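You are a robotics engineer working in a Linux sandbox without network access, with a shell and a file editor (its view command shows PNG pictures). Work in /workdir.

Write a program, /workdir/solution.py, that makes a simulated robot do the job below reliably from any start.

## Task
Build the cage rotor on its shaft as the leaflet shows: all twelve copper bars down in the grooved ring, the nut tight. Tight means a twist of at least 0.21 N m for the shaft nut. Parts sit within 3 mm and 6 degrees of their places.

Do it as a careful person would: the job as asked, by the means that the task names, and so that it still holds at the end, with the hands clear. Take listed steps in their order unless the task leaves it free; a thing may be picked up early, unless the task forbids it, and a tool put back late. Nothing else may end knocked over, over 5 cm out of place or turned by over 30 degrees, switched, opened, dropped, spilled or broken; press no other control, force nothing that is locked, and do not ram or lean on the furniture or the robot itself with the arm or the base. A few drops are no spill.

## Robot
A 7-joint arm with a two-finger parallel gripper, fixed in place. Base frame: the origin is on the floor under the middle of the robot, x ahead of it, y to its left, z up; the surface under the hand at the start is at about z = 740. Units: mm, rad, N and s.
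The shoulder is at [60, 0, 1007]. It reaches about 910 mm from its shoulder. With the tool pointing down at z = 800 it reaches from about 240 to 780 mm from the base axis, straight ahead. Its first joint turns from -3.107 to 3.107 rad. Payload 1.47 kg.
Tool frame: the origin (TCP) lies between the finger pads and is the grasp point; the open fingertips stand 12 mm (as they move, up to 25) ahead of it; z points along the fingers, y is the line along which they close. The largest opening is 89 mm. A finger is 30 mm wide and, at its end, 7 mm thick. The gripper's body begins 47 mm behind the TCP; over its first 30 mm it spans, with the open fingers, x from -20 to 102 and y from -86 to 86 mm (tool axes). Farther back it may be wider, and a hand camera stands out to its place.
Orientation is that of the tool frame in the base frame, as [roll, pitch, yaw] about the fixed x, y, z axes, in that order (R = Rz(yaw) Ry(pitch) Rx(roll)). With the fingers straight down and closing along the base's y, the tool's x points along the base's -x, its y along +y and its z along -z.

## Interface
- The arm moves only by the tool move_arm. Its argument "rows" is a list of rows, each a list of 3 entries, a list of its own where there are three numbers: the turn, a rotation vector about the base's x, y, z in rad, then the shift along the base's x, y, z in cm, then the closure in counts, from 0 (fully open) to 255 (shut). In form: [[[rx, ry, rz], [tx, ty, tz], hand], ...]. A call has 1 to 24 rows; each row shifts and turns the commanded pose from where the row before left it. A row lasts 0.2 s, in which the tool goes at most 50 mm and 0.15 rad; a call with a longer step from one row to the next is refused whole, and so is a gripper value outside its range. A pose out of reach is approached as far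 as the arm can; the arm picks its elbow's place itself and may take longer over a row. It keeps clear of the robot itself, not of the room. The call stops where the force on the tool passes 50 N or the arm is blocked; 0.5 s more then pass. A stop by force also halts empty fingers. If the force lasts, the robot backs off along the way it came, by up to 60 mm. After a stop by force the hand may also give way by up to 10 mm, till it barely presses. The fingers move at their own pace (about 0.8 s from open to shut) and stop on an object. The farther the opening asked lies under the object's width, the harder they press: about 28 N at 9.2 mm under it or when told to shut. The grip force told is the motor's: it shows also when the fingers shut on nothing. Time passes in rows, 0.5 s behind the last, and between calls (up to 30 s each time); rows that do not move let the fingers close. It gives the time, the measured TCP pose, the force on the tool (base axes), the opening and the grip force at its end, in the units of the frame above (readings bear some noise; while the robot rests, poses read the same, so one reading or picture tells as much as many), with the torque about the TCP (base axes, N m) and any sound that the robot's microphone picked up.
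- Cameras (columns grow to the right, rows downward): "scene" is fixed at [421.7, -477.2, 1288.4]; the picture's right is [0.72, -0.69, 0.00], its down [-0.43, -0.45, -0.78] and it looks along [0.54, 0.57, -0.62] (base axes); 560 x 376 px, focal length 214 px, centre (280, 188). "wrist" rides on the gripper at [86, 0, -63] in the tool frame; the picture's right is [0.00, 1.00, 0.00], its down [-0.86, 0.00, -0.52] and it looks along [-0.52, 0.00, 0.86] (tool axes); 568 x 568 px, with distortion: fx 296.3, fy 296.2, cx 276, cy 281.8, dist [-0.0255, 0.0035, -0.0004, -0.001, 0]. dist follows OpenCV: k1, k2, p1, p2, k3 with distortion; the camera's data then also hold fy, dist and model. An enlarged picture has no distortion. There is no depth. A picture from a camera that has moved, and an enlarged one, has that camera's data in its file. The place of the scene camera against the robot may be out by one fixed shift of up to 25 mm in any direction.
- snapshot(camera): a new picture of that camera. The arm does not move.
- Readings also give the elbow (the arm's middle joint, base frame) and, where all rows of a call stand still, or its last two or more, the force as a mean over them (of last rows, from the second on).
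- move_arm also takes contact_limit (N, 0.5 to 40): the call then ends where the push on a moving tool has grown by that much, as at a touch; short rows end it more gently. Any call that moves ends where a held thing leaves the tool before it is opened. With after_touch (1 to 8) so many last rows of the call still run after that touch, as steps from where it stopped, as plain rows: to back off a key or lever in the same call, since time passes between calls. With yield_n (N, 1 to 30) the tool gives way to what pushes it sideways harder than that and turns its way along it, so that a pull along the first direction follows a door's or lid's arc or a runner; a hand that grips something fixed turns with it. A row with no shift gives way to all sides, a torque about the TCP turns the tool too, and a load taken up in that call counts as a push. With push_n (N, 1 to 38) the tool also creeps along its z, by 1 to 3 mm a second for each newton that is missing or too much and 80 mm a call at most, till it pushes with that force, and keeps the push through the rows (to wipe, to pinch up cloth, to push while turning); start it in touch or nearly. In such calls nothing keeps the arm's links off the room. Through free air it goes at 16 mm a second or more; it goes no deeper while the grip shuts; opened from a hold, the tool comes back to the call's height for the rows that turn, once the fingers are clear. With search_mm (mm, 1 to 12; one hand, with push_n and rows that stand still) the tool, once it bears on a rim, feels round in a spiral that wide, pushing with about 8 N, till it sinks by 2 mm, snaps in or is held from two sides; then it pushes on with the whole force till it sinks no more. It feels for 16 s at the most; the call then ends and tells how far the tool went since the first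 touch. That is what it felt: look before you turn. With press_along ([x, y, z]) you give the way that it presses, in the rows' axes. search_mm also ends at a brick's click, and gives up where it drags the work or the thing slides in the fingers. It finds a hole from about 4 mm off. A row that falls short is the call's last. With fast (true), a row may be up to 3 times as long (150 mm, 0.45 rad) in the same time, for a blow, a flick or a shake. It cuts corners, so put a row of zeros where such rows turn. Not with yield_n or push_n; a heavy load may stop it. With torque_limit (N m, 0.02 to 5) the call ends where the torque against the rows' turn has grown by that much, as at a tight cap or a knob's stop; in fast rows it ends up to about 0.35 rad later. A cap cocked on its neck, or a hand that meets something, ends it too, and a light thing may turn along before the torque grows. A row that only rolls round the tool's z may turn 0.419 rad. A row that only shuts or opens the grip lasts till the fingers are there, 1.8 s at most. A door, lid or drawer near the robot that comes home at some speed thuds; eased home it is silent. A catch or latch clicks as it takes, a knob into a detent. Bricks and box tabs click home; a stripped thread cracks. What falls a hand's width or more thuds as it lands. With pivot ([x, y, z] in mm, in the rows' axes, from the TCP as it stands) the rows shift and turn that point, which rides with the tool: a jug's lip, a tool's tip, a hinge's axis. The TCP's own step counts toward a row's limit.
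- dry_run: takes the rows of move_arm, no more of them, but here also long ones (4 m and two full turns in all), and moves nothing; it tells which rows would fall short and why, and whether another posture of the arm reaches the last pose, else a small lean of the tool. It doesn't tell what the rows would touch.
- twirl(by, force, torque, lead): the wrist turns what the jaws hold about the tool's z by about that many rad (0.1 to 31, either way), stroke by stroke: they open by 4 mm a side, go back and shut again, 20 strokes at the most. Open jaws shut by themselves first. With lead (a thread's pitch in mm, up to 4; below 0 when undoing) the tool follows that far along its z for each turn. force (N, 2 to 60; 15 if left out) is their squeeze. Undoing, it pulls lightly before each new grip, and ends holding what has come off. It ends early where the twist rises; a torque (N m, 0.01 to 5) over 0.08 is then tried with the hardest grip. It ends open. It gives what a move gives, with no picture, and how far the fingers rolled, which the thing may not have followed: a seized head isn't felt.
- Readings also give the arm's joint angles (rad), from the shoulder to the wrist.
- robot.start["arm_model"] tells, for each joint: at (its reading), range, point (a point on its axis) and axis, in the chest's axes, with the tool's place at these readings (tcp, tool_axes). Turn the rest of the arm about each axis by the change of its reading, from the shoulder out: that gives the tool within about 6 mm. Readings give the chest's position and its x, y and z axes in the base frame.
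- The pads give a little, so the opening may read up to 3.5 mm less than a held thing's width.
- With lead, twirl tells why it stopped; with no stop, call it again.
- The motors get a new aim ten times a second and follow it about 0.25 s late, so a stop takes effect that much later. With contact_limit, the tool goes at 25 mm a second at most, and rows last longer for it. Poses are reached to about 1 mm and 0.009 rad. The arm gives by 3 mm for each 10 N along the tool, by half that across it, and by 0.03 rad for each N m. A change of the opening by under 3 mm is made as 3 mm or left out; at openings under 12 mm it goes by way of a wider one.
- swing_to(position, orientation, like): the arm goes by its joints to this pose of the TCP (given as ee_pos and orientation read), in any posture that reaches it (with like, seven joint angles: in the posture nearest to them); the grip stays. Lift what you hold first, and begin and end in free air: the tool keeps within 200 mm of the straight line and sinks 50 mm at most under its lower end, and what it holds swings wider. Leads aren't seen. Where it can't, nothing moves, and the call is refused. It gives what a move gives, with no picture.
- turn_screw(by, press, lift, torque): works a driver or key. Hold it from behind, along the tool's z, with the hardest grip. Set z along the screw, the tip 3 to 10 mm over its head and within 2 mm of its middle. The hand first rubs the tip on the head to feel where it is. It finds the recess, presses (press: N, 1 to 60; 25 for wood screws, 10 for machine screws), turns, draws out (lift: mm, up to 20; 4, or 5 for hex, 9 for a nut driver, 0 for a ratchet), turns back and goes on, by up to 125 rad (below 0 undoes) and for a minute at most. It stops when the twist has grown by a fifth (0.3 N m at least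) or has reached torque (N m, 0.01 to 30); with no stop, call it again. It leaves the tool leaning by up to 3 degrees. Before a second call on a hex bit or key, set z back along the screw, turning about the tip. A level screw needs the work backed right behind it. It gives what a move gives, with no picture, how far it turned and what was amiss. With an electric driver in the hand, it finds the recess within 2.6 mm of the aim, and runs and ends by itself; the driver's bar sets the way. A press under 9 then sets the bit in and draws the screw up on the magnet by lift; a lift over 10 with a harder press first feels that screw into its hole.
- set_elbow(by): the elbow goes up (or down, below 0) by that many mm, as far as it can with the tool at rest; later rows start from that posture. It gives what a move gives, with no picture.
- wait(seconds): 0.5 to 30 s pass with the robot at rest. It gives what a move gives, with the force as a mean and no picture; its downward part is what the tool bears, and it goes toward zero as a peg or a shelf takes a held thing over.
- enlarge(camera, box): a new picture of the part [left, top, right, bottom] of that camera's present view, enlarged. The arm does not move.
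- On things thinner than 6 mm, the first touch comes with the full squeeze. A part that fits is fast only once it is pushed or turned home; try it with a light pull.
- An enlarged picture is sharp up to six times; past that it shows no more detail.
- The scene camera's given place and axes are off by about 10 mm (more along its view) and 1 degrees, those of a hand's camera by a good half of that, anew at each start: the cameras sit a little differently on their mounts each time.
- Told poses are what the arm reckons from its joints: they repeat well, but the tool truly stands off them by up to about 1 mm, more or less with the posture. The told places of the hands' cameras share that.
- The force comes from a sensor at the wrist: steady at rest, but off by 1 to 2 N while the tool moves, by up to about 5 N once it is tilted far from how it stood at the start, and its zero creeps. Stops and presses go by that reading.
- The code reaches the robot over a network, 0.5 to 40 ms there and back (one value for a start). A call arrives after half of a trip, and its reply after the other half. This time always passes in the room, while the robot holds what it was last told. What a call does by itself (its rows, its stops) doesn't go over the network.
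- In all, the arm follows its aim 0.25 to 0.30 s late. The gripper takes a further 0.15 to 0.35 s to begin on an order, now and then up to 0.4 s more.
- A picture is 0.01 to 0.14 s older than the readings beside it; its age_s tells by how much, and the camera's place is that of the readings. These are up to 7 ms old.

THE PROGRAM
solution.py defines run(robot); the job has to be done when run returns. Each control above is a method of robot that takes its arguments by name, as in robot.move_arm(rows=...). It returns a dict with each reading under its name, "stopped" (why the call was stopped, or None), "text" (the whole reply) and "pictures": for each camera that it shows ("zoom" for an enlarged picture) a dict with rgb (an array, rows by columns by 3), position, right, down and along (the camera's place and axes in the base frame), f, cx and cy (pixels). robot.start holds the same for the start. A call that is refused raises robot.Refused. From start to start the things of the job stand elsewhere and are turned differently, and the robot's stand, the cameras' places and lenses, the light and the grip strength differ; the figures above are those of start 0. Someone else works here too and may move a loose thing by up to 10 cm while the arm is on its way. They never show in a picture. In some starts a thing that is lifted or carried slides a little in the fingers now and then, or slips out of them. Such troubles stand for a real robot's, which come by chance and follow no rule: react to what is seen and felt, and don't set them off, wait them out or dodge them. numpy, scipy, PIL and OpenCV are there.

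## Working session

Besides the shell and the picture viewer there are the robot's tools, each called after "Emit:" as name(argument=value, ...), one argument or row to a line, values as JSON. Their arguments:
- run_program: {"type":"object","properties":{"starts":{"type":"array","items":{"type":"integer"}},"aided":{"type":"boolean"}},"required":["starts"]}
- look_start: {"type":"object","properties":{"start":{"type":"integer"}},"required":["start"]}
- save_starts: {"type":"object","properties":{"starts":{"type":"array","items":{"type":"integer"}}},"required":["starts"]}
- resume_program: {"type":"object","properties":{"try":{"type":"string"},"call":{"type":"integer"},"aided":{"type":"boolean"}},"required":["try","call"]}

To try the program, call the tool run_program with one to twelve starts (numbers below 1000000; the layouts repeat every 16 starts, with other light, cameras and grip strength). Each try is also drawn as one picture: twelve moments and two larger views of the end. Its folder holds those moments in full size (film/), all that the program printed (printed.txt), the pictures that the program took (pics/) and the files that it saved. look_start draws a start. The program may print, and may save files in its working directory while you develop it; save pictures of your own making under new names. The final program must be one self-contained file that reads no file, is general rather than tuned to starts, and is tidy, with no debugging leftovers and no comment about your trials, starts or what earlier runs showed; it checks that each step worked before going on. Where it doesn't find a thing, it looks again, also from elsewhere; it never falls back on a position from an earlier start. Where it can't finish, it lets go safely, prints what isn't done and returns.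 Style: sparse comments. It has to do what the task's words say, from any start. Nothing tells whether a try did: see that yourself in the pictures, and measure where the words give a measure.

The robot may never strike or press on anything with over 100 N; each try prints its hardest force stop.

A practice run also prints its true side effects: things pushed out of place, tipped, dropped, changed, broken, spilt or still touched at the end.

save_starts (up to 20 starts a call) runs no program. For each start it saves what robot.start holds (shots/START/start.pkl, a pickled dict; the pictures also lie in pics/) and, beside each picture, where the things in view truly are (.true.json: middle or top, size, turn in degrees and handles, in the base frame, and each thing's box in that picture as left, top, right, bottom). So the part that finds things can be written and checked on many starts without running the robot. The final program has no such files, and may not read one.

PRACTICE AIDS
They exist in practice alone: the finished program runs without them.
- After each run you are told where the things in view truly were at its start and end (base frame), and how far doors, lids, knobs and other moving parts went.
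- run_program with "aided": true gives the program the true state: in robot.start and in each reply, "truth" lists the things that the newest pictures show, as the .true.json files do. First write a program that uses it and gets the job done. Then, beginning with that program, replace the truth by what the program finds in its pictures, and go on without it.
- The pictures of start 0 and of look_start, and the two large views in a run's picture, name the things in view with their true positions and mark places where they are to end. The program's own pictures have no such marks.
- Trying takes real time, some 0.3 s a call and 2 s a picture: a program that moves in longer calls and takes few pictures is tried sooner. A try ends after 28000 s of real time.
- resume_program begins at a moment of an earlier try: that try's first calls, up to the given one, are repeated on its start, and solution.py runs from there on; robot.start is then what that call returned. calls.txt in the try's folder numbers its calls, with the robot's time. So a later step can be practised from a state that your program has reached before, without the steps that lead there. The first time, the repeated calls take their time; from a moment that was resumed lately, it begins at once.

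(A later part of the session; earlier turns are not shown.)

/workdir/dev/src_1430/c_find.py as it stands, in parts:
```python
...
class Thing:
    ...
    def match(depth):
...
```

```bash
cd /workdir && sed -n 1,300p src/f_job.py
```

```text
# ---------------------------------------------------------------- handling

BAR_GRIP, BAR_ASIDE = 25.0, 7.0
STIFFNESS = 6.7
PAST_SHAFT = np.radians(36)  # at this tilt the shaft passes between the palm and the camera
LOOKOUTS = (0, 380), (0.25, 460), (-0.27, 300), (0.6, 340), (-0.55, 440)
DITHER = [(0, 0, 0)] + [sign * np.array(step) for step in ((0.7, 0, 0.02), (0, 0.8, 0.05), (1.5, 0, 0.09), (0, 1.8, 0.035),
                                                           (3, 0, 0.13), (4.5, 0, 0.07)) for sign in (1, -1)]


class Lost(Failed):
    """A surprise after which the step can be begun anew."""


def seat_tilt(kind):
    """The grooved ring has no guide on its way down, so it is carried all the way."""
    return PAST_SHAFT if kind is GROOVED else 0.0


def ring_grasp(thing, yaw, tilt):
    """The stance that takes a flat ring by its rim, with the pads' lowest corner just off the table."""
    kind = thing.kind
    tip, gap = finger_tip(2 * kind.radius), min(kind.gap, 1.5) if tilt else kind.gap
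    corner = tip * np.sin(tilt) - 15 * np.cos(tilt)
    ahead = corner + min(15 * np.cos(tilt), 0.25 * kind.height / max(np.tan(tilt), 1e-6))
    rise = gap - kind.height / 2 + tip * np.cos(tilt) + 15 * np.sin(tilt)
    return stance(thing.place - ahead * heading(yaw) + rise * Z, yaw, tilt)


def cross_grasp(bar, yaw, tilt, along):
    """The stance that takes a fallen bar across, that far from its middle toward the camera."""
    axis = bar.pose[:3, 2] * np.sign(bar.pose[:3, 2] @ heading(yaw))
    return ring_grasp(Thing(LYING_BAR, upright(bar.place + along * axis)), yaw, tilt)


def alike(a, b):
    """Whether two poses of a bar have both its ends in the same places."""
    ends = [37 * Z, -37 * Z]
    return np.linalg.norm(carry(a, ends) - carry(b, ends), axis=1).max() < 3


def gripping(point, held_at, yaw, tilt):
    """The stance that has the point at a given place in the tool's frame."""
    q = stance(point, yaw, tilt)
    return shifted(q, -frame_of(q)[:3, :3] @ held_at)


class Hand:
    """Moves about the bench, looks at things, takes them and puts them down."""

    def __init__(self, robot):
        self.robot, self.arm, self.bench = robot, Arm(robot), Bench()
        self.held = None
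        self.key = self.holes = 0.0

    def hole(self, index):
        return self.bench.shaft + HOLE_CIRCLE * heading(self.holes + HOLE_ANGLES[index])

    # ------------------------------------------------------------ moving

    def load(self):
        points = hand_points(self.arm.opening)
        return np.vstack([points, carry(self.held.pose, part_points(self.held.kind))]) if self.held else points

    def holds(self, kind):
        return abs(self.arm.opening - 2 * kind.radius + 0.5) < 3.5

    def check_hold(self):
        if self.held and not self.holds(self.held.kind):
            kind, self.held = self.held.kind, None
            raise Lost(f'the {kind.name} has left the hand')

    def go(self, *goals, **options):
        done = self.arm.move(*goals, **options)
        self.check_hold()
        return done

    def feel(self, *goals, limit=8, step=5):
        """Goes slowly through the stances and stops at a touch."""
        return self.go(*goals, step=step, contact_limit=limit, rest=1)

    def travel(self, goal):
        for _ in range(3):
            if self.go(*self.bench.route(self.arm.aim, goal, self.load()), rest=1):
                return
            self.unwind()
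        raise Lost('the arm cannot get there')

    def unwind(self):
        """Brings the arm back to its plain posture, in free air."""
        log('UNWIND', self.arm.reply['joint angles'])  #D
        self.rise_to(SHAFT_TOP + 70)
        self.go(*(pulled_in(q) for q in stepped([self.arm.aim, HOME], 45, 0.145)))
        self.arm.home()
        self.check_hold()

    def straighten(self):
        if self.arm.wound_up:
            self.unwind()

    def rise(self, by):
        self.go(*(pulled_in(q) for q in stepped([self.arm.aim, shifted(self.arm.aim, by * Z)], 45, 1)), rest=1)

    def rise_to(self, height):
        """Goes up till all of the hand and its load is over that height."""
        missing = height - carry(frame_of(self.arm.aim), self.load())[:, 2].min()
        if missing > 0:
            self.rise(missing)

    def holding(self, pose):
        """The stance that puts the held part at the pose."""
        return stance_of(pose @ inverse(self.held.pose))

    def shut_on(self, thing):
        pose, opening = inverse(frame_of(self.arm.aim)) @ thing.pose, self.arm.opening
        pose[1, 3] = 0
        self.arm.grip(2 * thing.kind.radius - 11)
        if not self.holds(thing.kind):
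            self.arm.grip(opening)
            self.bench.balked.append(self.arm.aim)
            raise Lost(f'the fingers did not shut on the {thing.kind.name}')
        self.held = Thing(thing.kind, pose)

    def let_go(self):
        width, self.held = 2 * self.held.kind.radius, None
        self.arm.grip(width + 9)

    # ------------------------------------------------------------ looking round

    def overview(self, turn, radius):
        views, self.arm.closure = [], 0
        self.straighten()
        for angle in sorted(np.array([0.38, -0.15, -0.68]) + turn, key=lambda a: a * np.sign(-self.arm.aim[1])):
            goal = stance(np.r_[SHOULDER[:2], 1100] + radius * heading(angle), angle, 0.62)
            if self.bench.fixture is None:
                self.arm.move(goal, rest=1)
            else:
                self.travel(goal)
            views += [self.arm.picture(box) for box in ((0, 0, 0.58, 0.58), (0.42, 0, 1, 0.58), (0.25, 0.35, 0.75, 0.85))]
        return views

    def find_fixture(self, views):
        found = [entry for view in views for entry in fixtures_in(view)]
        if not found:
            return False
        pose = max(found, key=lambda entry: entry[0])[1]
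        fixture = upright(np.r_[pose[:2, 3], TABLE], bearing(pose[:, 0]))
        shaft, sights = fixture[:3, 3] * [1, 1, 0], []
        side = np.sign(self.arm.aim[3] - azimuth(shaft)) or 1
        for turn, back, up in ((2.6, 0, 60), (1.3, 30, 60), (0, 0, 75), (0, 40, 60), (-1.3, -10, 85), (-2.6, 40, 60)):
            yaw = azimuth(shaft) + side * turn
            self.arm.move(pulled_in(stance(shaft + (SHAFT_TOP + up) * Z + back * heading(yaw), yaw)), rest=1)
            sights.append(self.arm.look([shaft + SHAFT_TOP * Z, shaft + PLATE_TOP * Z], np.array([[30], [75]])))
        self.bench.fixture = calibrate(sights, fixture)
        if self.bench.fixture is None:
            self.arm.mount[:] = 0
            return False
        self.key = self.holes = key_bearing(sights, self.bench.fixture)
        log('key at', np.degrees(self.key))  #D
        return True

    def take_stock(self, views):
        bench = self.bench
        bench.map_table(views)
        if bench.leaflet is None:
            bench.leaflet = leaflet_in(views, bench.shaft)
        racks = [entry for view in views for entry in racks_in(view)]
        if racks:
            pose = max(racks, key=lambda entry: entry[0])[1]
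            bench.rack = upright(np.r_[pose[:2, 3], RACK_TOP], bearing(pose[:, 0]))
            holes = map(bench.rack_hole, range(12))
            bench.stock = {i for i, hole in enumerate(holes) if stands_in(views, hole) and bench.unrefuted(BAR, hole)}
        bench.loose, bench.doubt = [], False
        things = [t for view in views for t in flat_parts(view) if t.score > 0.75 and not bench.behind_rotor(t.place, view.eye)]
        bench.loose = distinct([t for t in things if bench.distance(t.place[None]) > 8 and bench.unrefuted(t.kind, t.place)])
        log('rack', bench.rack[:3, 3], bench.stock, 'loose', [(t.kind.name[:5], t.place[:2].round(1).tolist(), round(t.score, 2)) for t in bench.loose])  #D

    def sight(self, place, turn):
        """A picture of the place, with the camera turned that far round it from the far side."""
        self.straighten()
        for tilt in np.linspace(0, 0.8, 9):
            q = stance(place, azimuth(place), tilt) + [0, 0, 0, turn, 0, 0]
            q = shifted(q, frame_of(q)[:3, :3] @ [30, 0, -200])
            if reachable(q) and self.bench.room(q, self.load()) > 25:
                break
        self.travel(pulled_in(np.r_[q[:2], max(q[2], SHAFT_TOP + 45), q[3:]]))
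        return self.arm.look(place + 20 * Z, 100)

    def hunt(self, kind, count, views):
        """Looks closely at what the views leave unexplained, till the count of parts is known."""
        bench, visited = self.bench, []
        places = [place for view in views for place in strange_patches(view, kind, bench.explains)[1]]
        places = [place for place in places if 260 < norm((place - SHOULDER)[:2]) < 900]
        places.sort(key=lambda place: -sum(np.exp(-norm(place - other) / 40) for other in places))
        log('hunt', kind.name, np.array(places)[:, :2].round().tolist() if places else None)  #D
        for place in places:
            if bench.count(kind) < count and len(visited) < 5 and all(norm(place - other) > 70 for other in visited):
                visited.append(place)
                sights = [self.sight(place, turn) for turn in (2.0, 0.0, -2.0)]
                thing = fit_fallen(sights, [strange_patches(view, kind, bench.explains)[0] for view in sights], kind, place)
                if thing.score > 0.63:
                    bench.loose.append(thing)

    def find(self, kind, count):
        """Makes sure that one of the count parts that are left is known; looks again from elsewhere if need be."""
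        bench = self.bench
        for lookout in LOOKOUTS:
            if bench.count(kind) and not bench.doubt:
                return
            views = self.overview(*lookout)
            if bench.fixture is not None or self.find_fixture(views):
                self.take_stock(views)
                if bench.count(kind) < count:
                    self.hunt(kind, count, views)
        if not bench.count(kind):
            raise Failed('the fixture was not found' if bench.fixture is None else f'no {kind.name} was found')

    # ------------------------------------------------------------ looking closely

    def look_at_flat(self, thing):
        """Corrects a flat part's pose from close by."""
        kind = thing.kind
        view = self.arm.look(thing.place, kind.radius + 16)
        seen = fit_flat(view, kind, thing.place, 8)
        if seen.score > 0.6:
            seen = judged(view, kind, refine(view, part_shape(kind), seen.pose, MOVE_TURN, 0.4))
        log('flat', kind.name, seen.place, seen.place - thing.place, seen.score)  #D
        if seen.score < 0.7:
            self.bench.refuted.append((kind, thing.place))
            raise Lost(f'the {kind.name} is not where it was')
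        thing.pose = upright(np.r_[seen.place[:2], thing.place[2]], bearing(seen.pose[:, 0]))
        if kind is PACK:
            marks = keyway_marks(view, seen.pose)
            log('   keyway', np.sort(marks)[::-1][:3])  #D
            thing.pose = thing.pose @ upright([0, 0, 0], HOLE_ANGLES[marks.argmax()])

    def picture_of_held(self):
        expected = self.arm.tool @ self.held.pose
        if self.held.kind is BAR:
            return self.arm.look(carry(expected, [40 * Z, -60 * Z]), 9)
        return self.arm.look(expected[:3, 3], self.held.kind.radius + 12)

    def seen_in_hand(self):
        """The held part's pose in the hand, as a picture shows it."""
        kind, view = self.held.kind, self.picture_of_held()
        threaded = norm((carry(view.tool, self.held.place) - self.bench.shaft)[:2]) < 20
        seen = fit_held_bar(view, self.held.pose) if kind is BAR else fit_held_ring(view, kind, self.held.pose, threaded)
        pose = inverse(view.tool) @ seen.pose
        log('in hand', kind.name, seen.score, pose[:3, 3], pose[:3, 3] - self.held.place, np.degrees(turn_of(pose[:3, :3] @ self.held.pose[:3, :3].T)), 'SLIDE' * (norm(pose[:3, 3] - self.held.place) > 2.5 or kind is BAR and not alike(pose, self.held.pose)))  #D
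        return pose if seen.score > 0.55 else self.held.pose

    def look_in_hand(self):
        """Corrects the held part's pose. Copper behind a bar can feign a slide, so that is checked from elsewhere."""
        poses, side = [self.held.pose, self.seen_in_hand()], frame_of(self.arm.aim)[:3, 1]
        side = 70 * side * (1 if side @ (HOME - self.arm.aim)[:3] > 0 else -1)
        while self.held.kind is BAR and len(poses) < 4 and not any(alike(poses[-1], pose) for pose in poses[:-1]):
            self.rise_to(SHAFT_TOP + 30)
            self.travel(pulled_in(shifted(self.arm.aim, side)))
            poses.append(self.seen_in_hand())
        self.held.pose = poses[-1]

    def look_at_foot(self):
        """A bar that bears on the stack beside its hole has its foot where the line of sight meets the stack."""
        view = self.picture_of_held()
        expected = view.tool @ self.held.pose
        seen, contrast = foot_in_sight(view, expected)
        foot = view.on_plane(view.project(seen), STACK_TOP)[0]
        off_hole = min(norm((foot - self.hole(index))[:2]) for index in range(12))
        log('   foot', foot - carry(expected, -37 * Z), 'off hole', off_hole, contrast)  #D
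        if contrast > 0.55 and off_hole > 1.5 and norm(foot - carry(expected, -37 * Z)) < 12:
            self.held.pose = inverse(view.tool) @ swung_to(foot, expected, view.tool)

    # ------------------------------------------------------------ taking and putting down

    def grasps(self, thing, tilt):
        """Stances at that tilt which close the fingers across the part, each with what it costs later on."""
        if thing.kind is BAR:
            for yaw, along in itertools.product(bearing(thing.pose[:, 2]) + np.array([0, np.pi]), (27, 13, 0, -13, -27)):
                q = cross_grasp(thing, yaw, tilt, along)
                yield q, 0 if self.fit_to_seat(thing, q) else 8
            return
        level = tilt_of(thing.pose) < 0.1
        for yaw in azimuth(thing.place) + np.arange(-2.8, 2.81, 0.14) if level else bearing(thing.pose[:, 2]) + np.array([0, np.pi]):
            q = ring_grasp(thing, yaw, tilt)
            at_shaft = abs(wrap(q[3] + self.key - bearing(thing.pose[:, 0]) - azimuth(self.bench.shaft)))
            if thing.kind is not PACK or not self.fit_to_seat(thing, q):
                yield q, 0
            elif at_shaft < 2.7:
                yield q, 0.4 * at_shaft

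    @staticmethod
    def fit_to_seat(thing, grasp):
        """Whether a part taken with this grasp can go onto the rotor as it is."""
        if thing.kind is BAR:
            middle = carry(inverse(frame_of(grasp)), thing.place)
            return norm(middle - [0, 0, 22]) > 22 and middle[0] < 0 and middle[2] > 20
        return not thing.fallen and abs(norm(grasp[4:]) - seat_tilt(thing.kind)) < 0.01

    def choose_grasp(self, thing):
        """The stance and opening with the most room, with the tilt that the shaft asks for if the arm can; or None."""
```

```bash
cd /workdir && sed -n 300,540p src/f_job.py
```

```text
        """The stance and opening with the most room, with the tilt that the shaft asks for if the arm can; or None."""
        width, options = 2 * thing.kind.radius, []
        hands = {slack: closing_points(width + slack, width) for slack in (16, 8)}
        for rank, tilt in enumerate([0 if thing.fallen else seat_tilt(thing.kind), *np.radians([0, 12, 20, 28, 34, 40, 46, 52])]):
            detour = 8 + 4 * tilt if rank else 0
            if options and min(option[0] for option in options) < detour:
                break
            for q, later in self.grasps(thing, tilt):
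                if reachable(q, 10) and reachable(shifted(q, 30 * Z), 10):
                    for slack, points in hands.items():
                        room = self.bench.room(q, points, thing)
                        cost = detour + later + 20 * self.bench.balks_at(q) + 0.6 * abs(q[3] - azimuth(q)) + 2 * (slack < 10) + max(0, 8 - room)
                        if room > -1.5 * thing.fallen:
                            options.append((cost + 30 * (room < 1 - thing.fallen), room, q, width + slack))
        if not options:
            return None
        best = min(options, key=lambda option: option[0])
        log('grasp', thing.kind.name, *best)  #D
        return best[2:]

    def hover(self, thing, height):
        chosen = self.choose_grasp(thing)
        if chosen is None:
            raise Lost(f'there is no room round the {thing.kind.name}')
        self.arm.closure = closure_for(chosen[1])
        self.travel(pulled_in(shifted(chosen[0], height * Z)))
        return chosen[0]

    def reach_flat(self, thing):
        self.hover(thing, 90)
        self.look_at_flat(thing)
        grasp = self.hover(thing, 50)
        if not self.feel(shifted(grasp, 30 * Z), grasp):
            self.bench.balked.append(grasp)
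            raise Lost(f'something is in the way of the {thing.kind.name}')
        self.look_at_flat(thing)
        grasp = ring_grasp(thing, grasp[3], norm(grasp[4:]))
        if norm((grasp - self.arm.aim)[:3]) > 1.5:
            self.feel(grasp)
        return grasp

    def reach_fallen(self, thing):
        """For a bar, the fingertips go down to what it lies on."""
        grasp = self.hover(thing, 50)
        self.feel(shifted(grasp, 30 * Z), shifted(grasp, -3 * Z * (thing.kind is BAR)), limit=4, step=3)
        self.arm.picture()
        if self.arm.aim[2] > grasp[2] + (3 if thing.kind is BAR else 6):
            self.bench.balked.append(grasp)
            raise Lost(f'something is in the way of the {thing.kind.name}')
        if thing.kind is BAR and thing.pose[:3, 2] @ heading(grasp[3]) < 0:
            thing.pose = thing.pose @ np.diag([1.0, -1, -1, 1])
        return grasp

    def drags(self, thing):
        """Stances that press the shut fingertips on top of the part, each with a shift that frees it and their merit."""
        bench, hand, part = self.bench, hand_points(0), carry(thing.pose, part_points(thing.kind))
        if thing.kind is BAR:
            spots = carry(thing.pose, np.outer([-32, -16, 0, 16, 32], Z)) + 3 * Z
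        else:
            spots = [part[part[:, 2] > part[:, 2].max() - 2].mean(0)]
        for shift in (45 * heading(angle) for angle in np.arange(12) * np.pi / 6):
            gaps = [bench.distance(part + share * shift + Z, thing) for share in (0, 0.15, 0.3, 0.5, 0.75, 1)]
            if min(gaps) < min(gaps[0], 0) - 1 or norm((thing.place + shift - SHOULDER)[:2]) > max(700, norm((thing.place - SHOULDER)[:2])):
                continue
            gain = min(30, gaps[-1]) + 0.3 * min(70, bench.from_rotor(part + shift).min())
            for spot, tilt, turn in itertools.product(spots, (0.02, 0.35, 0.7, -0.25), np.arange(-2.4, 2.5, 0.4)):
                q = gripping(spot, [-12 * np.sign(tilt), 0, finger_tip(0)], azimuth(spot) + turn, tilt)
                way = [shifted(q, by) for by in (0 * Z, 30 * Z, shift / 2, shift)]
                if all(reachable(at) and bench.room(at, hand, thing) > 1.5 for at in way):
                    yield gain + 0.05 * (spot - thing.place) @ unit(shift) - 5 * abs(tilt) - 15 * bench.balks_at(q), q, shift

    def drag(self, thing):
        """Draws a part that the fingers cannot get round into the open."""
        merit, q, shift = max(self.drags(thing), key=lambda option: option[0], default=(0, None, None))
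        log('drag', thing.kind.name, merit, q, shift)  #D
        if q is None:
            raise Lost(f'there is no way to take the {thing.kind.name}')
        self.arm.closure = closure_for(0)
        self.travel(shifted(q, 30 * Z))
        self.feel(shifted(q, -5 * Z), limit=3, step=3)
        self.go(shifted(self.arm.aim, shift), step=3, push_n=4, press_along=[0, 0, -1])
        self.bench.balked.append(q)
        self.bench.doubt = True
        self.rise_to(SHAFT_TOP + 10)

    def take(self, kind, count, near_yaw=0.0):
        """Takes one of the count parts that are left as the rotor asks for, by way of a better spot if need be."""
        bench = self.bench
        for _ in range(8):
            self.find(kind, count)
            self.straighten()
            things = sorted(bench.lying(kind), key=lambda t: -1 if t.fallen else norm(t.place - SHOULDER) + 2000 * (1 - t.score))
            thing = next(filter(self.choose_grasp, things), None)
            if thing is None and kind is BAR and bench.stock:
                return self.take_from_rack(near_yaw)
            if thing is None:
                self.drag(things[0])
                continue
            grasp = self.reach_fallen(thing) if thing.fallen else self.reach_flat(thing)
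            bench.loose.remove(thing)
            self.shut_on(thing)
            self.rise(30)
            if self.fit_to_seat(thing, grasp):
                return None
            self.set_down()
        raise Failed(f'the {kind.name} cannot be taken the right way')

    def free_spots(self, radius):
        """Places on the table within easy reach, the near and roomy ones first."""
        spots = []
        for distance, angle in itertools.product(np.arange(440, 660, 25), np.arange(-0.9, 0.7, 0.06)):
            place = np.r_[SHOULDER[:2], TABLE] + distance * heading(angle)
            room = self.bench.distance(np.array([place + 5 * Z, place + 60 * Z]))
            if room > radius + 25 and self.bench.is_free(place, radius + 20):
                spots.append((norm((place - self.arm.aim[:3])[:2]) + 6 * max(0, 110 - room), place))
        return [place for _, place in sorted(spots, key=lambda spot: spot[0])]

    def resting(self, place):
        """How far from flat the held part can be laid on the place, and the stance for it; or None."""
        kind, options = self.held.kind, []
        part, hand = carry(self.held.pose, part_points(kind)), hand_points(2 * kind.radius)
        for tilt in np.radians(np.arange(-30, 59, 2)):
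            q = gripping(place, self.held.place, azimuth(place), tilt)
            part_low, hand_low = (carry(frame_of(q), points)[:, 2].min() for points in (part, hand))
            fall, up = max(0, part_low - hand_low + 1), (frame_of(q) @ self.held.pose)[2, 2]
            askew = np.arcsin(abs(up)) if kind is BAR else np.arccos(up if kind is GROOVED else abs(up))
            options.append((askew + 0.02 * fall, shifted(q, (TABLE - part_low + fall) * Z)))
        usable = (option for option in sorted(options, key=lambda option: option[0]) if reachable(option[1]))
        best = next(usable, None)
        return best if best and self.bench.room(best[1], hand_points(2 * kind.radius + 10)) > 12 else None

    def set_down(self):
        """Puts the held part on a free spot, as flat as the hand allows."""
        kind = self.held.kind
        self.look_in_hand()
        spots = self.free_spots(max(kind.radius, kind.height / 2))
        options = list(itertools.islice(filter(None, map(self.resting, spots)), 12))
        if not options:
            raise Failed('there is no free spot on the table')
        least = min(askew for askew, _ in options)
        askew, q = next(option for option in options if option[0] < least + 0.03)
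        log('set down', kind.name, askew, q)  #D
        self.travel(shifted(q, 25 * Z))
        self.feel(shifted(q, -2 * Z), limit=4, step=3)
        pose = frame_of(q) @ self.held.pose
        self.let_go()
        self.rise(40)
        if kind is BAR or askew > 0.15:
            self.bench.doubt = True
        else:
            self.bench.loose.append(Thing(kind, upright(np.r_[pose[:2, 3], TABLE + kind.height / 2], bearing(pose[:, 0])), 1.0))

    # ------------------------------------------------------------ bars in the rack

    def bar_grasp(self, top, index, near_yaw):
        points, options = hand_points(17), []
        for tilt in np.radians([0, 7, 14, 21, 28, 35]):
            for turn in np.arange(-2.8, 2.81, 0.1):
                q = gripping(top, [-BAR_ASIDE, 0, finger_tip(6) - BAR_GRIP], azimuth(top) + turn, tilt)
                if reachable(q) and reachable(shifted(q, 40 * Z)):
                    room = self.bench.room(q, points, index)
                    options.append((abs(q[3] - near_yaw) + 30 * tilt + 3 * max(0, 5 - room), q))
            if options and min(option[0] for option in options) < 6 + 30 * tilt:
                break
        if not options:
            raise Failed('a bar stands out of reach')
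        return min(options, key=lambda option: option[0])[1]

    def take_from_rack(self, near_yaw):
        bench = self.bench
        index = min(bench.stock, key=lambda i: norm(bench.rack_hole(i)[:2] - SHOULDER[:2]))
        top = bench.rack_hole(index) + (BAR_IN_RACK + BAR.height - RACK_TOP) * Z
        grasp = self.bar_grasp(top, index, near_yaw)
        self.arm.closure = closure_for(17)
        self.travel(shifted(grasp, 38 * Z))
        bar = fit_standing_bar(self.arm.look([top, top - 50 * Z], 10), top, RACK_TOP, [(0, 7, 0.5), (1, 7, 0.5)])
        log('bar', index, bar.place + 37 * Z - top, bar.score, grasp[3:])  #D
        if bar.score < 0.5:
            bench.refuted.append((BAR, top))
            raise Lost('a bar is not where it was')
        grasp = shifted(grasp, bar.place + 37 * Z - top)
        if not self.feel(shifted(grasp, 25 * Z), grasp, limit=6):
            raise Lost('something is in the way of a bar')
        self.arm.picture()
        bench.stock.discard(index)
        self.shut_on(bar)
        self.rise(40)

    # ------------------------------------------------------------ feeding parts in

    def bottom(self):
        return carry(frame_of(self.arm.aim) @ self.held.pose, -self.held.kind.height / 2 * Z)[2]

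    def offer(self, wanted, entry):
        """Brings the held part to just over the entry; a bar that seems to have slid on the way is looked at anew."""
        for _ in range(2):
            self.travel(wanted(SHAFT_TOP + 18))
            self.look_in_hand()
            self.go(wanted(max(self.bottom(), SHAFT_TOP + 10)), rest=1)
            if not self.feel(wanted(entry + 4)):
                self.rise(5)
            pose = self.seen_in_hand()
            if self.held.kind is not BAR or alike(pose, self.held.pose):
                self.held.pose = pose
                return

    def feed(self, wanted, entry, engaged, lowest):
        """Lowers the held part from the entry to lowest(), or till it binds under the height where it is engaged.

        wanted(height) is the stance that has the part's underside there. Tells whether it went in.
        """
        self.offer(wanted, entry)
        kind, free, deepest, tries = self.held.kind, self.arm.force, np.inf, 0
        while tries < len(DITHER) and lowest() < entry - 10:
            bottom, floor, (along, across, turn) = self.bottom(), lowest(), DITHER[tries]
            goal = floor if bottom < floor + 60 else bottom - 42
            give = (self.arm.force - free) * [1, 1, 0] / STIFFNESS
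            aside = np.r_[give + rotation(self.arm.aim[3] * Z) @ [along, across, 0], turn * bool(kind.hole), 0, 0]
            log('   feed from', bottom, 'to', goal, 'fix', (wanted(bottom) - self.arm.aim) * LEVERS, 'aside', aside)  #D
            if not self.feel(wanted(bottom) + aside, wanted(goal) + aside, step=4) or goal == floor:
                if self.bottom() < max(floor + 2, engaged):
                    return True
                log('TOUCH at', self.bottom(), self.arm.force - free)  #D
                tries = 0 if self.bottom() + 3 < deepest < np.inf else tries + 1
                if kind is BAR:
                    self.look_at_foot()
                deepest = min(deepest, self.bottom())
                self.rise(3)
            if kind is BAR:
                self.arm.picture()
            else:
                self.held.pose = self.seen_in_hand()
        return False
```

```bash
cd /workdir && cat src/g_build.py src/z_run.py; cat build.py
```

```text
# ---------------------------------------------------------------- the job

TIGHT, AIMED_TWIST, FIRM_TWIST = 0.21, 0.28, 0.36
ATTEMPTS = 12


class Job(Hand):
    def __init__(self, robot):
        super().__init__(robot)
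        self.empty = set(range(12))
        self.done = 0

    def recover(self, trouble):
        """Gets clear after a surprise; what was known of the loose things no longer counts."""
        print(f'{trouble}; looking again')
        log('LOST', trouble)  #D
        self.rise_to(SHAFT_TOP + 10)
        self.bench.doubt = True

    # ------------------------------------------------------------ rings

    def over_shaft(self, bottom):
        """The stance that holds the ring level on the shaft's axis, turned to fit, its underside at that height."""
        kind, axes = self.held.kind, (frame_of(stance(self.bench.shaft, azimuth(self.bench.shaft))) @ self.held.pose)[:3, :3]
        yaw = bearing(rotation(swing(axes[:, 2], Z)) @ axes[:, 0])
        if kind.hole:
            yaw += wrap(self.holes - yaw, 2 * np.pi if kind is PACK else np.pi / 6)
        return self.holding(upright(self.bench.shaft + (bottom + kind.height / 2) * Z, yaw))

    def release_height(self, seat):
        """How low the held ring can be taken before the hand meets the shaft or the rotor."""
        points = carry(frame_of(self.over_shaft(seat)), hand_points(2 * self.held.kind.radius + 2))
        return seat + max(0.3, self.bench.headroom(points))

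    def look_on_shaft(self, kind, seat, reach=3):
        """The ring of that kind on the shaft, likely within that reach over its seat; None if there is none."""
        shaft = self.bench.shaft
        seated = upright(shaft + (seat + kind.height / 2) * Z, self.holes)

        def fits():
            if norm((self.arm.aim[:3] - shaft)[:2]) > 15 or norm(self.arm.aim[4:]) > 0.2:
                self.travel(stance(shaft + (SHAFT_TOP + 45) * Z, azimuth(shaft)))
            yield fit_on_shaft(self.arm.look(carry(seated, [0 * Z, 12 * Z]), kind.radius + 8), kind, seated, reach)
            for turn in (0, 2):
                self.travel(stance(shaft + (SHAFT_TOP + 70) * Z, azimuth(shaft) + turn))
                view = self.arm.look([seated[:3, 3], shaft + (SHAFT_TOP + 10) * Z], kind.radius + 10)
                square, askew = (fit(view, kind, seated, SHAFT_TOP - seat) for fit in (fit_on_shaft, fit_askew))
                yield from (askew, square) if askew.score > square.score + 0.15 else (square, askew)

        for seen in fits():
            log('on shaft', kind.name, seen.score, seen.place - seated[:3, 3], np.degrees(wrap(bearing(seen.pose[:, 0]) - self.holes, np.pi / 6)))  #D
            if seen.score > 0.74 and seen.place[2] > seated[2, 3] - 3:
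                return seen
        return None

    def take_back(self, thing):
        """Takes a ring that hangs too high or askew off the shaft again."""
        grasp = ring_grasp(thing, azimuth(self.bench.shaft), PAST_SHAFT)
        self.arm.closure = closure_for(2 * thing.kind.radius + 16)
        self.travel(np.r_[grasp[:2], SHAFT_TOP + 45, grasp[3:]])
        self.feel(grasp)
        self.shut_on(thing)
        self.rise_to(SHAFT_TOP + 8)
        self.set_down()

    def put_on(self, seat, engaged):
        """Feeds the held ring onto the shaft and lets go; it stays in the hand if it won't go on."""
        if self.feed(self.over_shaft, SHAFT_TOP, engaged, lambda: self.release_height(seat)):
            self.let_go()
        self.rise_to(SHAFT_TOP + 18)

    def seated(self, kind, seat):
        """Whether a ring of the kind lies on that seat; one that hangs higher is taken off again."""
        seen = self.look_on_shaft(kind, seat)
        if seen is None:
            self.bench.doubt = True
            return False
        if norm(seen.place - self.bench.shaft - (seat + kind.height / 2) * Z) > 2.7 or tilt_of(seen.pose) > 0.06:
            self.take_back(seen)
            return False
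        self.bench.rotor_top = max(self.bench.rotor_top, seat + kind.height)
        if kind is PACK:
            self.holes += wrap(bearing(seen.pose[:, 0]) - self.holes, np.pi / 6) / 2
        return True

    def mount(self, kind, seat, engaged, count=1):
        offered = False
        for _ in range(ATTEMPTS):
            try:
                if self.held:
                    self.set_down()
                elif offered and self.seated(kind, seat):
                    return
                offered = False
                self.take(kind, count)
                offered = True
                self.put_on(seat, engaged)
            except Lost as trouble:
                self.recover(trouble)
        raise Failed(f'the {kind.name} would not go on')

    # ------------------------------------------------------------ bars

    def hole_yaw(self, index):
        easiest = azimuth(self.bench.shaft)
        return easiest + np.clip(wrap(self.holes + HOLE_ANGLES[index] - easiest), -2.7, 2.7)

    def bar_over(self, place, yaw, bottom):
        """The stance that stands the held bar upright at the place, the tool's x toward yaw."""
        along = self.held.pose[:3, 2]
        q = stance(place, yaw, np.arctan2(along[0], -along[2]))
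        return shifted(q, bottom * Z - frame_of(q)[:3, :3] @ carry(self.held.pose, -37 * Z))

    def bar_release(self, place, yaw):
        points = carry(frame_of(self.bar_over(place, yaw, BAR_SEAT)), hand_points(10))
        return BAR_SEAT + max(0.3, self.bench.headroom(points))

    def choose_hole(self, preferred):
        """The empty hole and yaw at which the held bar goes deepest."""
        options = []
        for index, turn in itertools.product(self.empty, np.arange(-3, 3.1, 0.25)):
            yaw = self.hole_yaw(index) + turn
            if all(reachable(self.bar_over(self.hole(index), yaw, z), 4) for z in (BAR_SEAT, STACK_TOP + 18)):
                cost = self.bar_release(self.hole(index), yaw) + 4 * abs(turn) + 2 * (index != preferred)
                options.append((cost, index, yaw))
        if not options:
            raise Lost('the bar cannot be brought over a hole')
        log('hole', *min(options))  #D
        return min(options)[1:]

    def over_hole(self, index, tips):
        return gripping(self.hole(index) + tips * Z, [-BAR_ASIDE, 0, finger_tip(6)], self.hole_yaw(index), 0)

    def bar_top_in(self, index):
        """How high the bar in that hole stands; None if the hole is empty."""
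        top = self.hole(index) + (BAR_SEAT + BAR.height) * Z
        for tips, reach, least in ((SHAFT_TOP + 15, 4, 0.75), (SHAFT_TOP + 45, 62, 0.5)):
            self.travel(self.over_hole(index, tips))
            view = self.arm.look([top - 12 * Z, top + reach * Z], 10)
            bar = fit_standing_bar(view, top + (reach / 2 - 1) * Z, STACK_TOP, [(1, 1.2, 0.3), (2, reach / 2 + 1, 0.4)])
            log('bar in hole', index, bar.score, bar.place[2] + 37 - top[2])  #D
            if bar.score > least:
                return bar.place[2] + BAR.height / 2
        return None

    def settle_bar(self, index):
        """Sees that the hole holds a bar, and pushes it down to the groove if it stands high."""
        home = BAR_SEAT + BAR.height
        for limit in (8, 14, 20, None):
            top = self.bar_top_in(index)
            if top is None:
                self.bench.doubt = True
                return False
            if top < home + (2.5 if limit else 3.3):
                self.empty.discard(index)
                self.bench.rotor_top = home
                return True
            if limit:
                self.arm.grip(0)
                self.travel(self.over_hole(index, top + 6))
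                self.feel(self.over_hole(index, home + 0.3), limit=limit, step=3)
                self.rise_to(SHAFT_TOP + 15)
        raise Failed('a bar would not go down')

    def put_in(self, index, yaw):
        """Feeds the held bar into the hole and lets go; it stays in the hand if it won't go in."""
        place = self.hole(index)
        if self.feed(lambda z: self.bar_over(place, yaw, z), STACK_TOP, STACK_TOP - 12, lambda: self.bar_release(place, yaw)):
            self.let_go()
        self.rise_to(SHAFT_TOP + 15)

    def add_bar(self):
        index = None
        for _ in range(ATTEMPTS):
            try:
                if self.held:
                    self.set_down()
                elif index is not None and self.settle_bar(index):
                    return
                index, next_hole = None, min(self.empty, key=self.hole_yaw)
                self.take(BAR, len(self.empty), self.hole_yaw(next_hole))
                for _ in range(2):
                    if self.held:
                        index, yaw = self.choose_hole(next_hole)
                        self.put_in(index, yaw)
            except Lost as trouble:
                self.recover(trouble)
        raise Failed('a bar could not be put in')

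    # ------------------------------------------------------------ the nut

    def twirl(self, by, torque):
        """Turns the nut; tells whether the twist rose to the torque."""
        self.arm.settle(self.robot.twirl(by=by, force=20, torque=torque, lead=np.sign(by) * THREAD_PITCH))
        self.arm.calls += 1  #D
        log(f'  #{self.arm.calls} twirl', by, self.arm.reply['time'], self.arm.aim, self.arm.reply['fingers rolled'], self.arm.reply['stopped'], self.arm.reply['text'][-200:].split('strokes')[-1], [l for l in self.arm.reply['text'].split('\n') if 'sound' in l or 'crack' in l or 'hear' in l])  #D
        stopped = 'twist' in (self.arm.reply['stopped'] or '')
        self.arm.grip(2 * NUT.radius + 10)
        return stopped

    def reach_nut(self, seat):
        """Brings the open fingers round the nut; gives how far it still has to go."""
        shaft = self.bench.shaft
        self.arm.closure = closure_for(2 * NUT.radius + 10)
        self.travel(stance(shaft + (SHAFT_TOP + 45) * Z, azimuth(shaft)))
        nut = self.look_on_shaft(NUT, seat, NUT_START - seat + 3)
        if nut is None:
            raise Failed('the nut is not on the shaft')
        bottom = max(seat, nut.place[2] - NUT.height / 2)
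        grasp = stance(shaft + (bottom + 0.5 + finger_tip(2 * NUT.radius)) * Z, azimuth(shaft))
        self.feel(shifted(grasp, 15 * Z), grasp)
        self.arm.picture()
        self.feel(grasp)
        return bottom - seat

    def tighten(self):
        """The nut is tight when it is down on the collar and, after a firm turn, still stands up to the twist."""
        seat, stopped = STACK_TOP + COLLAR.height, False
        for attempt in range(12):
            gap, twist = self.reach_nut(seat), AIMED_TWIST if attempt < 6 else 1.15 * TIGHT
            to_go = gap / THREAD_PITCH * 2 * np.pi
            if not stopped:
                stopped = self.twirl(min(24, 6 + to_go), twist)
            elif gap > 2.2:
                self.twirl(to_go - 2 - (NUT_START - seat) / THREAD_PITCH * 2 * np.pi, twist)
                stopped = False
            else:
                self.twirl(3, FIRM_TWIST)
                if self.twirl(4, twist):
                    return self.rise_to(SHAFT_TOP + 18)
            self.rise_to(SHAFT_TOP + 18)
        raise Failed('the nut did not come tight')

    # ------------------------------------------------------------ the whole

    def begin(self):
        self.arm.home()
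        self.find(GROOVED, 1)

    def steps(self):
        yield 'finding the parts', self.begin
        yield 'the grooved ring', lambda: self.mount(GROOVED, CHUCK_TOP, SHOULDER_TOP - 4)
        for i in range(4):
            yield f'pack {i + 1}', lambda i=i: self.mount(PACK, SHOULDER_TOP + i * PACK.height, STACK_TOP - 5, 4 - i)
        for i in range(12):
            yield f'bar {i + 1}', self.add_bar
        yield 'the drilled ring', lambda: self.mount(DRILLED, STACK_TOP, STACK_TOP + 8)
        yield 'the collar', lambda: self.mount(COLLAR, STACK_TOP, STACK_TOP + 6)
        yield 'setting the nut on', lambda: self.mount(NUT, NUT_START, NUT_START + 3)
        yield 'tightening the nut', self.tighten

    def put_away(self):
        """Leaves the hand empty and clear; with no free spot, what it holds is lowered till it rests."""
        with contextlib.suppress(Failed, self.robot.Refused):
            if self.held:
                self.rise_to(SHAFT_TOP + 8)
                self.set_down()
        with contextlib.suppress(Failed, self.robot.Refused):
            if self.held:
                self.feel(np.r_[self.arm.aim[:2], TABLE, self.arm.aim[3:]], limit=4)
                self.let_go()
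        with contextlib.suppress(Failed, self.robot.Refused):
            self.rise_to(SHAFT_TOP + 60)

    def build(self):
        steps = list(self.steps())
        try:
            for _, step in steps[self.done:]:
                checkpoint(self)  #D
                step()
                self.done += 1
            print('The rotor is built and the nut is tight.')
        except Exception as trouble:
            import traceback; log(traceback.format_exc())  #D
            print(f'Stopped: {trouble}. Not done: {", ".join(name for name, _ in steps[self.done:])}.')
            log('STOPPED', trouble)  #D
        self.put_away()


def checkpoint(job):  #D
    import pickle  #D
    def plain(v):  #D
        if isinstance(v, Kind): return ('KIND', v.name)  #D
        if isinstance(v, (Thing, Bench, Arm)): return ('OBJ', type(v).__name__, {k: plain(x) for k, x in vars(v).items() if k not in ('robot', 'reply')})  #D
        if isinstance(v, (list, tuple)): return [plain(x) for x in v]  #D
        if isinstance(v, dict): return {k: (x[..., :0] if k == 'rgb' else plain(x)) for k, x in v.items()}  #D
        return v  #D
    log('=== STEP', job.done, 'after call', job.arm.calls)  #D
    pickle.dump({k: plain(v) for k, v in vars(job).items() if k != 'robot'}, open(f'state_{job.arm.calls}.pkl', 'wb'))  #D
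#D
#D
def run(robot):
    Job(robot).build()
import sys, glob, re
final = '--final' in sys.argv
files = sorted(glob.glob('/workdir/src/[a-y]_*.py'))
extra = [a for a in sys.argv[1:] if a.endswith('.py')]
text = ''.join(open(f).read() for f in files + (extra or ['/workdir/src/z_run.py']))
if final:
    text = ''.join(l for l in text.splitlines(True) if not l.rstrip().endswith('#D'))
open('/workdir/solution.py', 'w').write(text)
if not final: open('/workdir/dev/sol.py', 'w').write(text)
compile(text, 'solution.py', 'exec')
```

```bash
cd /workdir && cat dev/s.py dev/m.py; grep -n "^bar \|LOST\|^rack" runs/017_start33/log.txt | cut -c1-200; ls runs | tail -30
```

```text
from off import *
import pickle,re
def state(run):
    f=sorted(glob.glob(f'/workdir/runs/{run}/state_*.pkl'),key=lambda f:int(f[:-4].split('_')[-1]))[1]
    st=pickle.load(open(f,'rb')); return st['arm'][2]['camera'],st['arm'][2]['mount'],st['bench'][2]['fixture'][:3,3]*[1,1,0],st['holes']
def opening_at(run,n):
    L=open(f'/workdir/runs/{run}/log.txt').read(); m=re.findall(r' op ([\d.]+)',L[:L.index(f'#{n} pic')]); return float(m[-1]) if m else 88.8
def view(run,n):
    cam,m,_,_=state(run); v=View(pic(bycall(run)[n]),m); v.tool=v.told@inverse(cam); v.opening=opening_at(run,n); return v
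if __name__=='__main__':
  for run,grip,aside in (('008_start0',14,5),('010_start1',19,7),('010_start2',19,7)):
    L=open(f'/workdir/runs/{run}/log.txt').read().split('\n')
    ns=[int(re.search(r'#(\d+)',L[i-1]).group(1)) for i,l in enumerate(L) if l.startswith(('bar in hand','in hand copper'))]
    held=frame([-aside,0,finger_tip(6)-grip+37],np.diag([1.,-1,-1]))
    for n in ns[::1 if run=='010_start1' else 3]:
        v=view(run,n); t=time.time(); s=fit_held(v,BAR,held); c=inverse(v.tool)@s.pose
        print(run,n,round(s.score,2),carry(c,37*Z)-carry(held,37*Z),carry(c,-37*Z)-carry(held,-37*Z),round(time.time()-t,1))
  run='010_start11'; v=view(run,42); shaft=state(run)[2]
  t=time.time(); s=fit_on_shaft(v,GROOVED,upright(shaft+789*Z),107); print(s.score,s.place,np.degrees(tilt_of(s.pose)),time.time()-t)
  run='008_start0'; shaft,holes=state(run)[2:]
  for n,kind,seat in ((41,GROOVED,784),(59,PACK,794),(131,PACK,836),(334,DRILLED,850),(361,COLLAR,850),(41,PACK,794),(59,PACK,808),(104,PACK,836),(317,DRILLED,850),(334,COLLAR,850),(361,NUT,875)):
    v=view(run,n); w=upright(shaft+(seat+kind.height/2)*Z,holes); out=[]
    for reach in (3,SHAFT_TOP-seat):
        t=time.time(); s=fit_on_shaft(v,kind,w,reach); out+=[round(s.score,2),s.place-w[:3,3],round(time.time()-t,1)]
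    print(n,kind.name,*out)
import sys, cv2, numpy as np, glob
# montage: m.py out cols size files...
out, cols, size = sys.argv[1], int(sys.argv[2]), int(sys.argv[3])
ims=[]
for f in sys.argv[4:]:
    x=cv2.imread(f); s=size/max(x.shape[:2]); x=cv2.resize(x,None,fx=s,fy=s,interpolation=cv2.INTER_AREA if s<1 else cv2.INTER_CUBIC)
    y=np.zeros((size,size,3),np.uint8); y[:x.shape[0],:x.shape[1]]=x[:size,:size]
    cv2.putText(y,f.split('/')[-1][:-4],(3,14),0,0.5,(0,255,255),1); ims.append(y)
while len(ims)%cols: ims.append(np.zeros_like(ims[0]))
cv2.imwrite(out,np.vstack([np.hstack(ims[i:i+cols]) for i in range(0,len(ims),cols)]))
37:rack [ 570.74 -335.55  770.  ] {0, 1, 2, 3, 4, 5, 6, 7, 8, 9, 10, 11} loose [('groov', [711.9, -151.2], 1.0), ('drill', [507.3, 105.8], 1.0), ('lamin', [638.6, 150.6], 0.97), ('lamin', [637.4, -33.
53:LOST the grooved ring is not where it was
67:rack [ 570.61 -334.71  770.  ] {0, 1, 2, 3, 4, 5, 6, 7, 8, 9, 10, 11} loose [('groov', [777.0, -189.1], 1.0), ('drill', [507.3, 107.1], 1.0), ('lamin', [731.9, 243.0], 0.97), ('lamin', [502.0, -24.
242:bar 9 [ 1.86 -0.29  0.  ] 0.972 [-3.35  0.    0.  ]
261:bar in hole 0 0.948 0.64
265:bar 8 [1.69 0.14 0.  ] 0.976 [-2.51 -0.    0.  ]
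284:bar in hole 1 0.958 0.951
288:bar 10 [0.77 0.25 0.  ] 0.885 [-2.1 -0.   0. ]
307:bar in hole 2 0.986 0.997
311:bar 7 [ 2.23 -0.13  0.  ] 0.976 [-1.76 -0.    0.  ]
330:bar in hole 3 0.964 0.659
334:bar 11 [0.06 0.51 0.  ] 0.958 [-1.05 -0.   -0.  ]
360:bar in hole 4 0.986 0.702
364:bar 6 [ 1.88 -0.67  0.  ] 0.948 [-0.52 -0.   -0.  ]
383:bar in hole 5 1.0 0.822
387:bar 3 [7.36 4.31 0.  ] 0.655 [-0.25 -0.   -0.  ]
389:LOST something is in the way of a bar
403:rack [ 570.9  -335.05  770.  ] {0, 1, 2, 3, 4, 5} loose [('drill', [507.5, 106.1], 1.0), ('shaft', [695.9, -238.8], 1.0), ('space', [673.3, -485.6], 0.98)]
406:bar 3 [0.13 3.13 0.  ] 0.814 [-0.25 -0.   -0.  ]
425:bar in hole 6 0.972 0.392
429:bar 2 [3.28 4.24 0.  ] 0.656 [ 0.49  0.   -0.  ]
448:bar in hole 7 0.903 0.565
452:bar 4 [-0.54  4.17  0.  ] 0.917 [ 1.  0. -0.]
471:bar in hole 8 0.944 0.537
475:bar 1 [1.74 3.38 0.  ] 0.972 [ 1.54  0.   -0.  ]
494:bar in hole 9 0.917 0.805
498:bar 5 [-1.27  5.53  0.  ] 0.944 [2.05 0.   0.  ]
517:bar in hole 10 0.972 0.517
521:bar 0 [1.81 3.91 0.  ] 0.972 [2.09 0.   0.  ]
540:bar in hole 11 0.986 0.174
012_start8
013_start0
013_start1
013_start2
013_start4
013_start5
013_start6
014_start1
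015_start1
016_start16
016_start17
016_start18
016_start19
016_start20
016_start21
016_start22
016_start23
016_start24
016_start25
016_start26
016_start27
017_start28
017_start29
017_start30
017_start31
017_start33
017_start35
017_start38
017_start43
018_start33
```

```bash
cd /workdir && grep -h "^bar [0-9]" runs/016_*/log.txt runs/017_*/log.txt | awk '{print}' | python3 -c "
import sys,re
import numpy as np
rows=[]
for l in sys.stdin:
    m=re.match(r'bar (\d+) \[(.*?)\] ([\d.]+) \[(.*?)\]',l)
    rows.append([float(m[3]),*map(float,m[2].split())])
r=np.array(rows); print(len(r)); r=r[np.argsort(r[:,0])]; print(r[:20]); print(np.percentile(r[:,0],[5,10,25,50])); d=np.hypot(r[:,1],r[:,2]); print(np.sort(d)[::-1][:25])
"
```

```text
242
[[ 0.362  6.79   5.17   0.   ]
 [ 0.655  7.36   4.31   0.   ]
 [ 0.656  3.28   4.24   0.   ]
 [ 0.814  0.13   3.13   0.   ]
 [ 0.837 -0.28   1.74   0.   ]
 [ 0.872  0.98  -0.15   0.   ]
 [ 0.885  0.77   0.25   0.   ]
 [ 0.885 -3.8    1.98   0.   ]
 [ 0.889 -2.06   1.06   0.   ]
 [ 0.896 -2.32   2.08   0.   ]
 [ 0.896  0.34   1.19   0.   ]
 [ 0.896 -2.42   1.5    0.   ]
 [ 0.899 -0.77  -0.7    0.   ]
 [ 0.901 -2.81   1.22   0.   ]
 [ 0.903  0.02   1.93   0.   ]
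 [ 0.903 -0.86   1.85   0.   ]
 [ 0.903 -2.17   1.13   0.   ]
 [ 0.906 -0.07   0.07   0.   ]
 [ 0.906  1.06  -0.35   0.   ]
 [ 0.91  -0.43  -0.06   0.   ]]
[0.8991 0.917  0.934  0.951 ]
[8.53422521 8.52910898 5.8646398  5.67395805 5.36059698 4.75277813
 4.39827239 4.30861927 4.28490373 4.20481866 3.80157862 3.68306937
 3.61566038 3.46586209 3.40348351 3.37763231 3.33636029 3.22591072
 3.18600063 3.13269852 3.11589474 3.10104821 3.06341313 3.0555196
 2.98739017]
```

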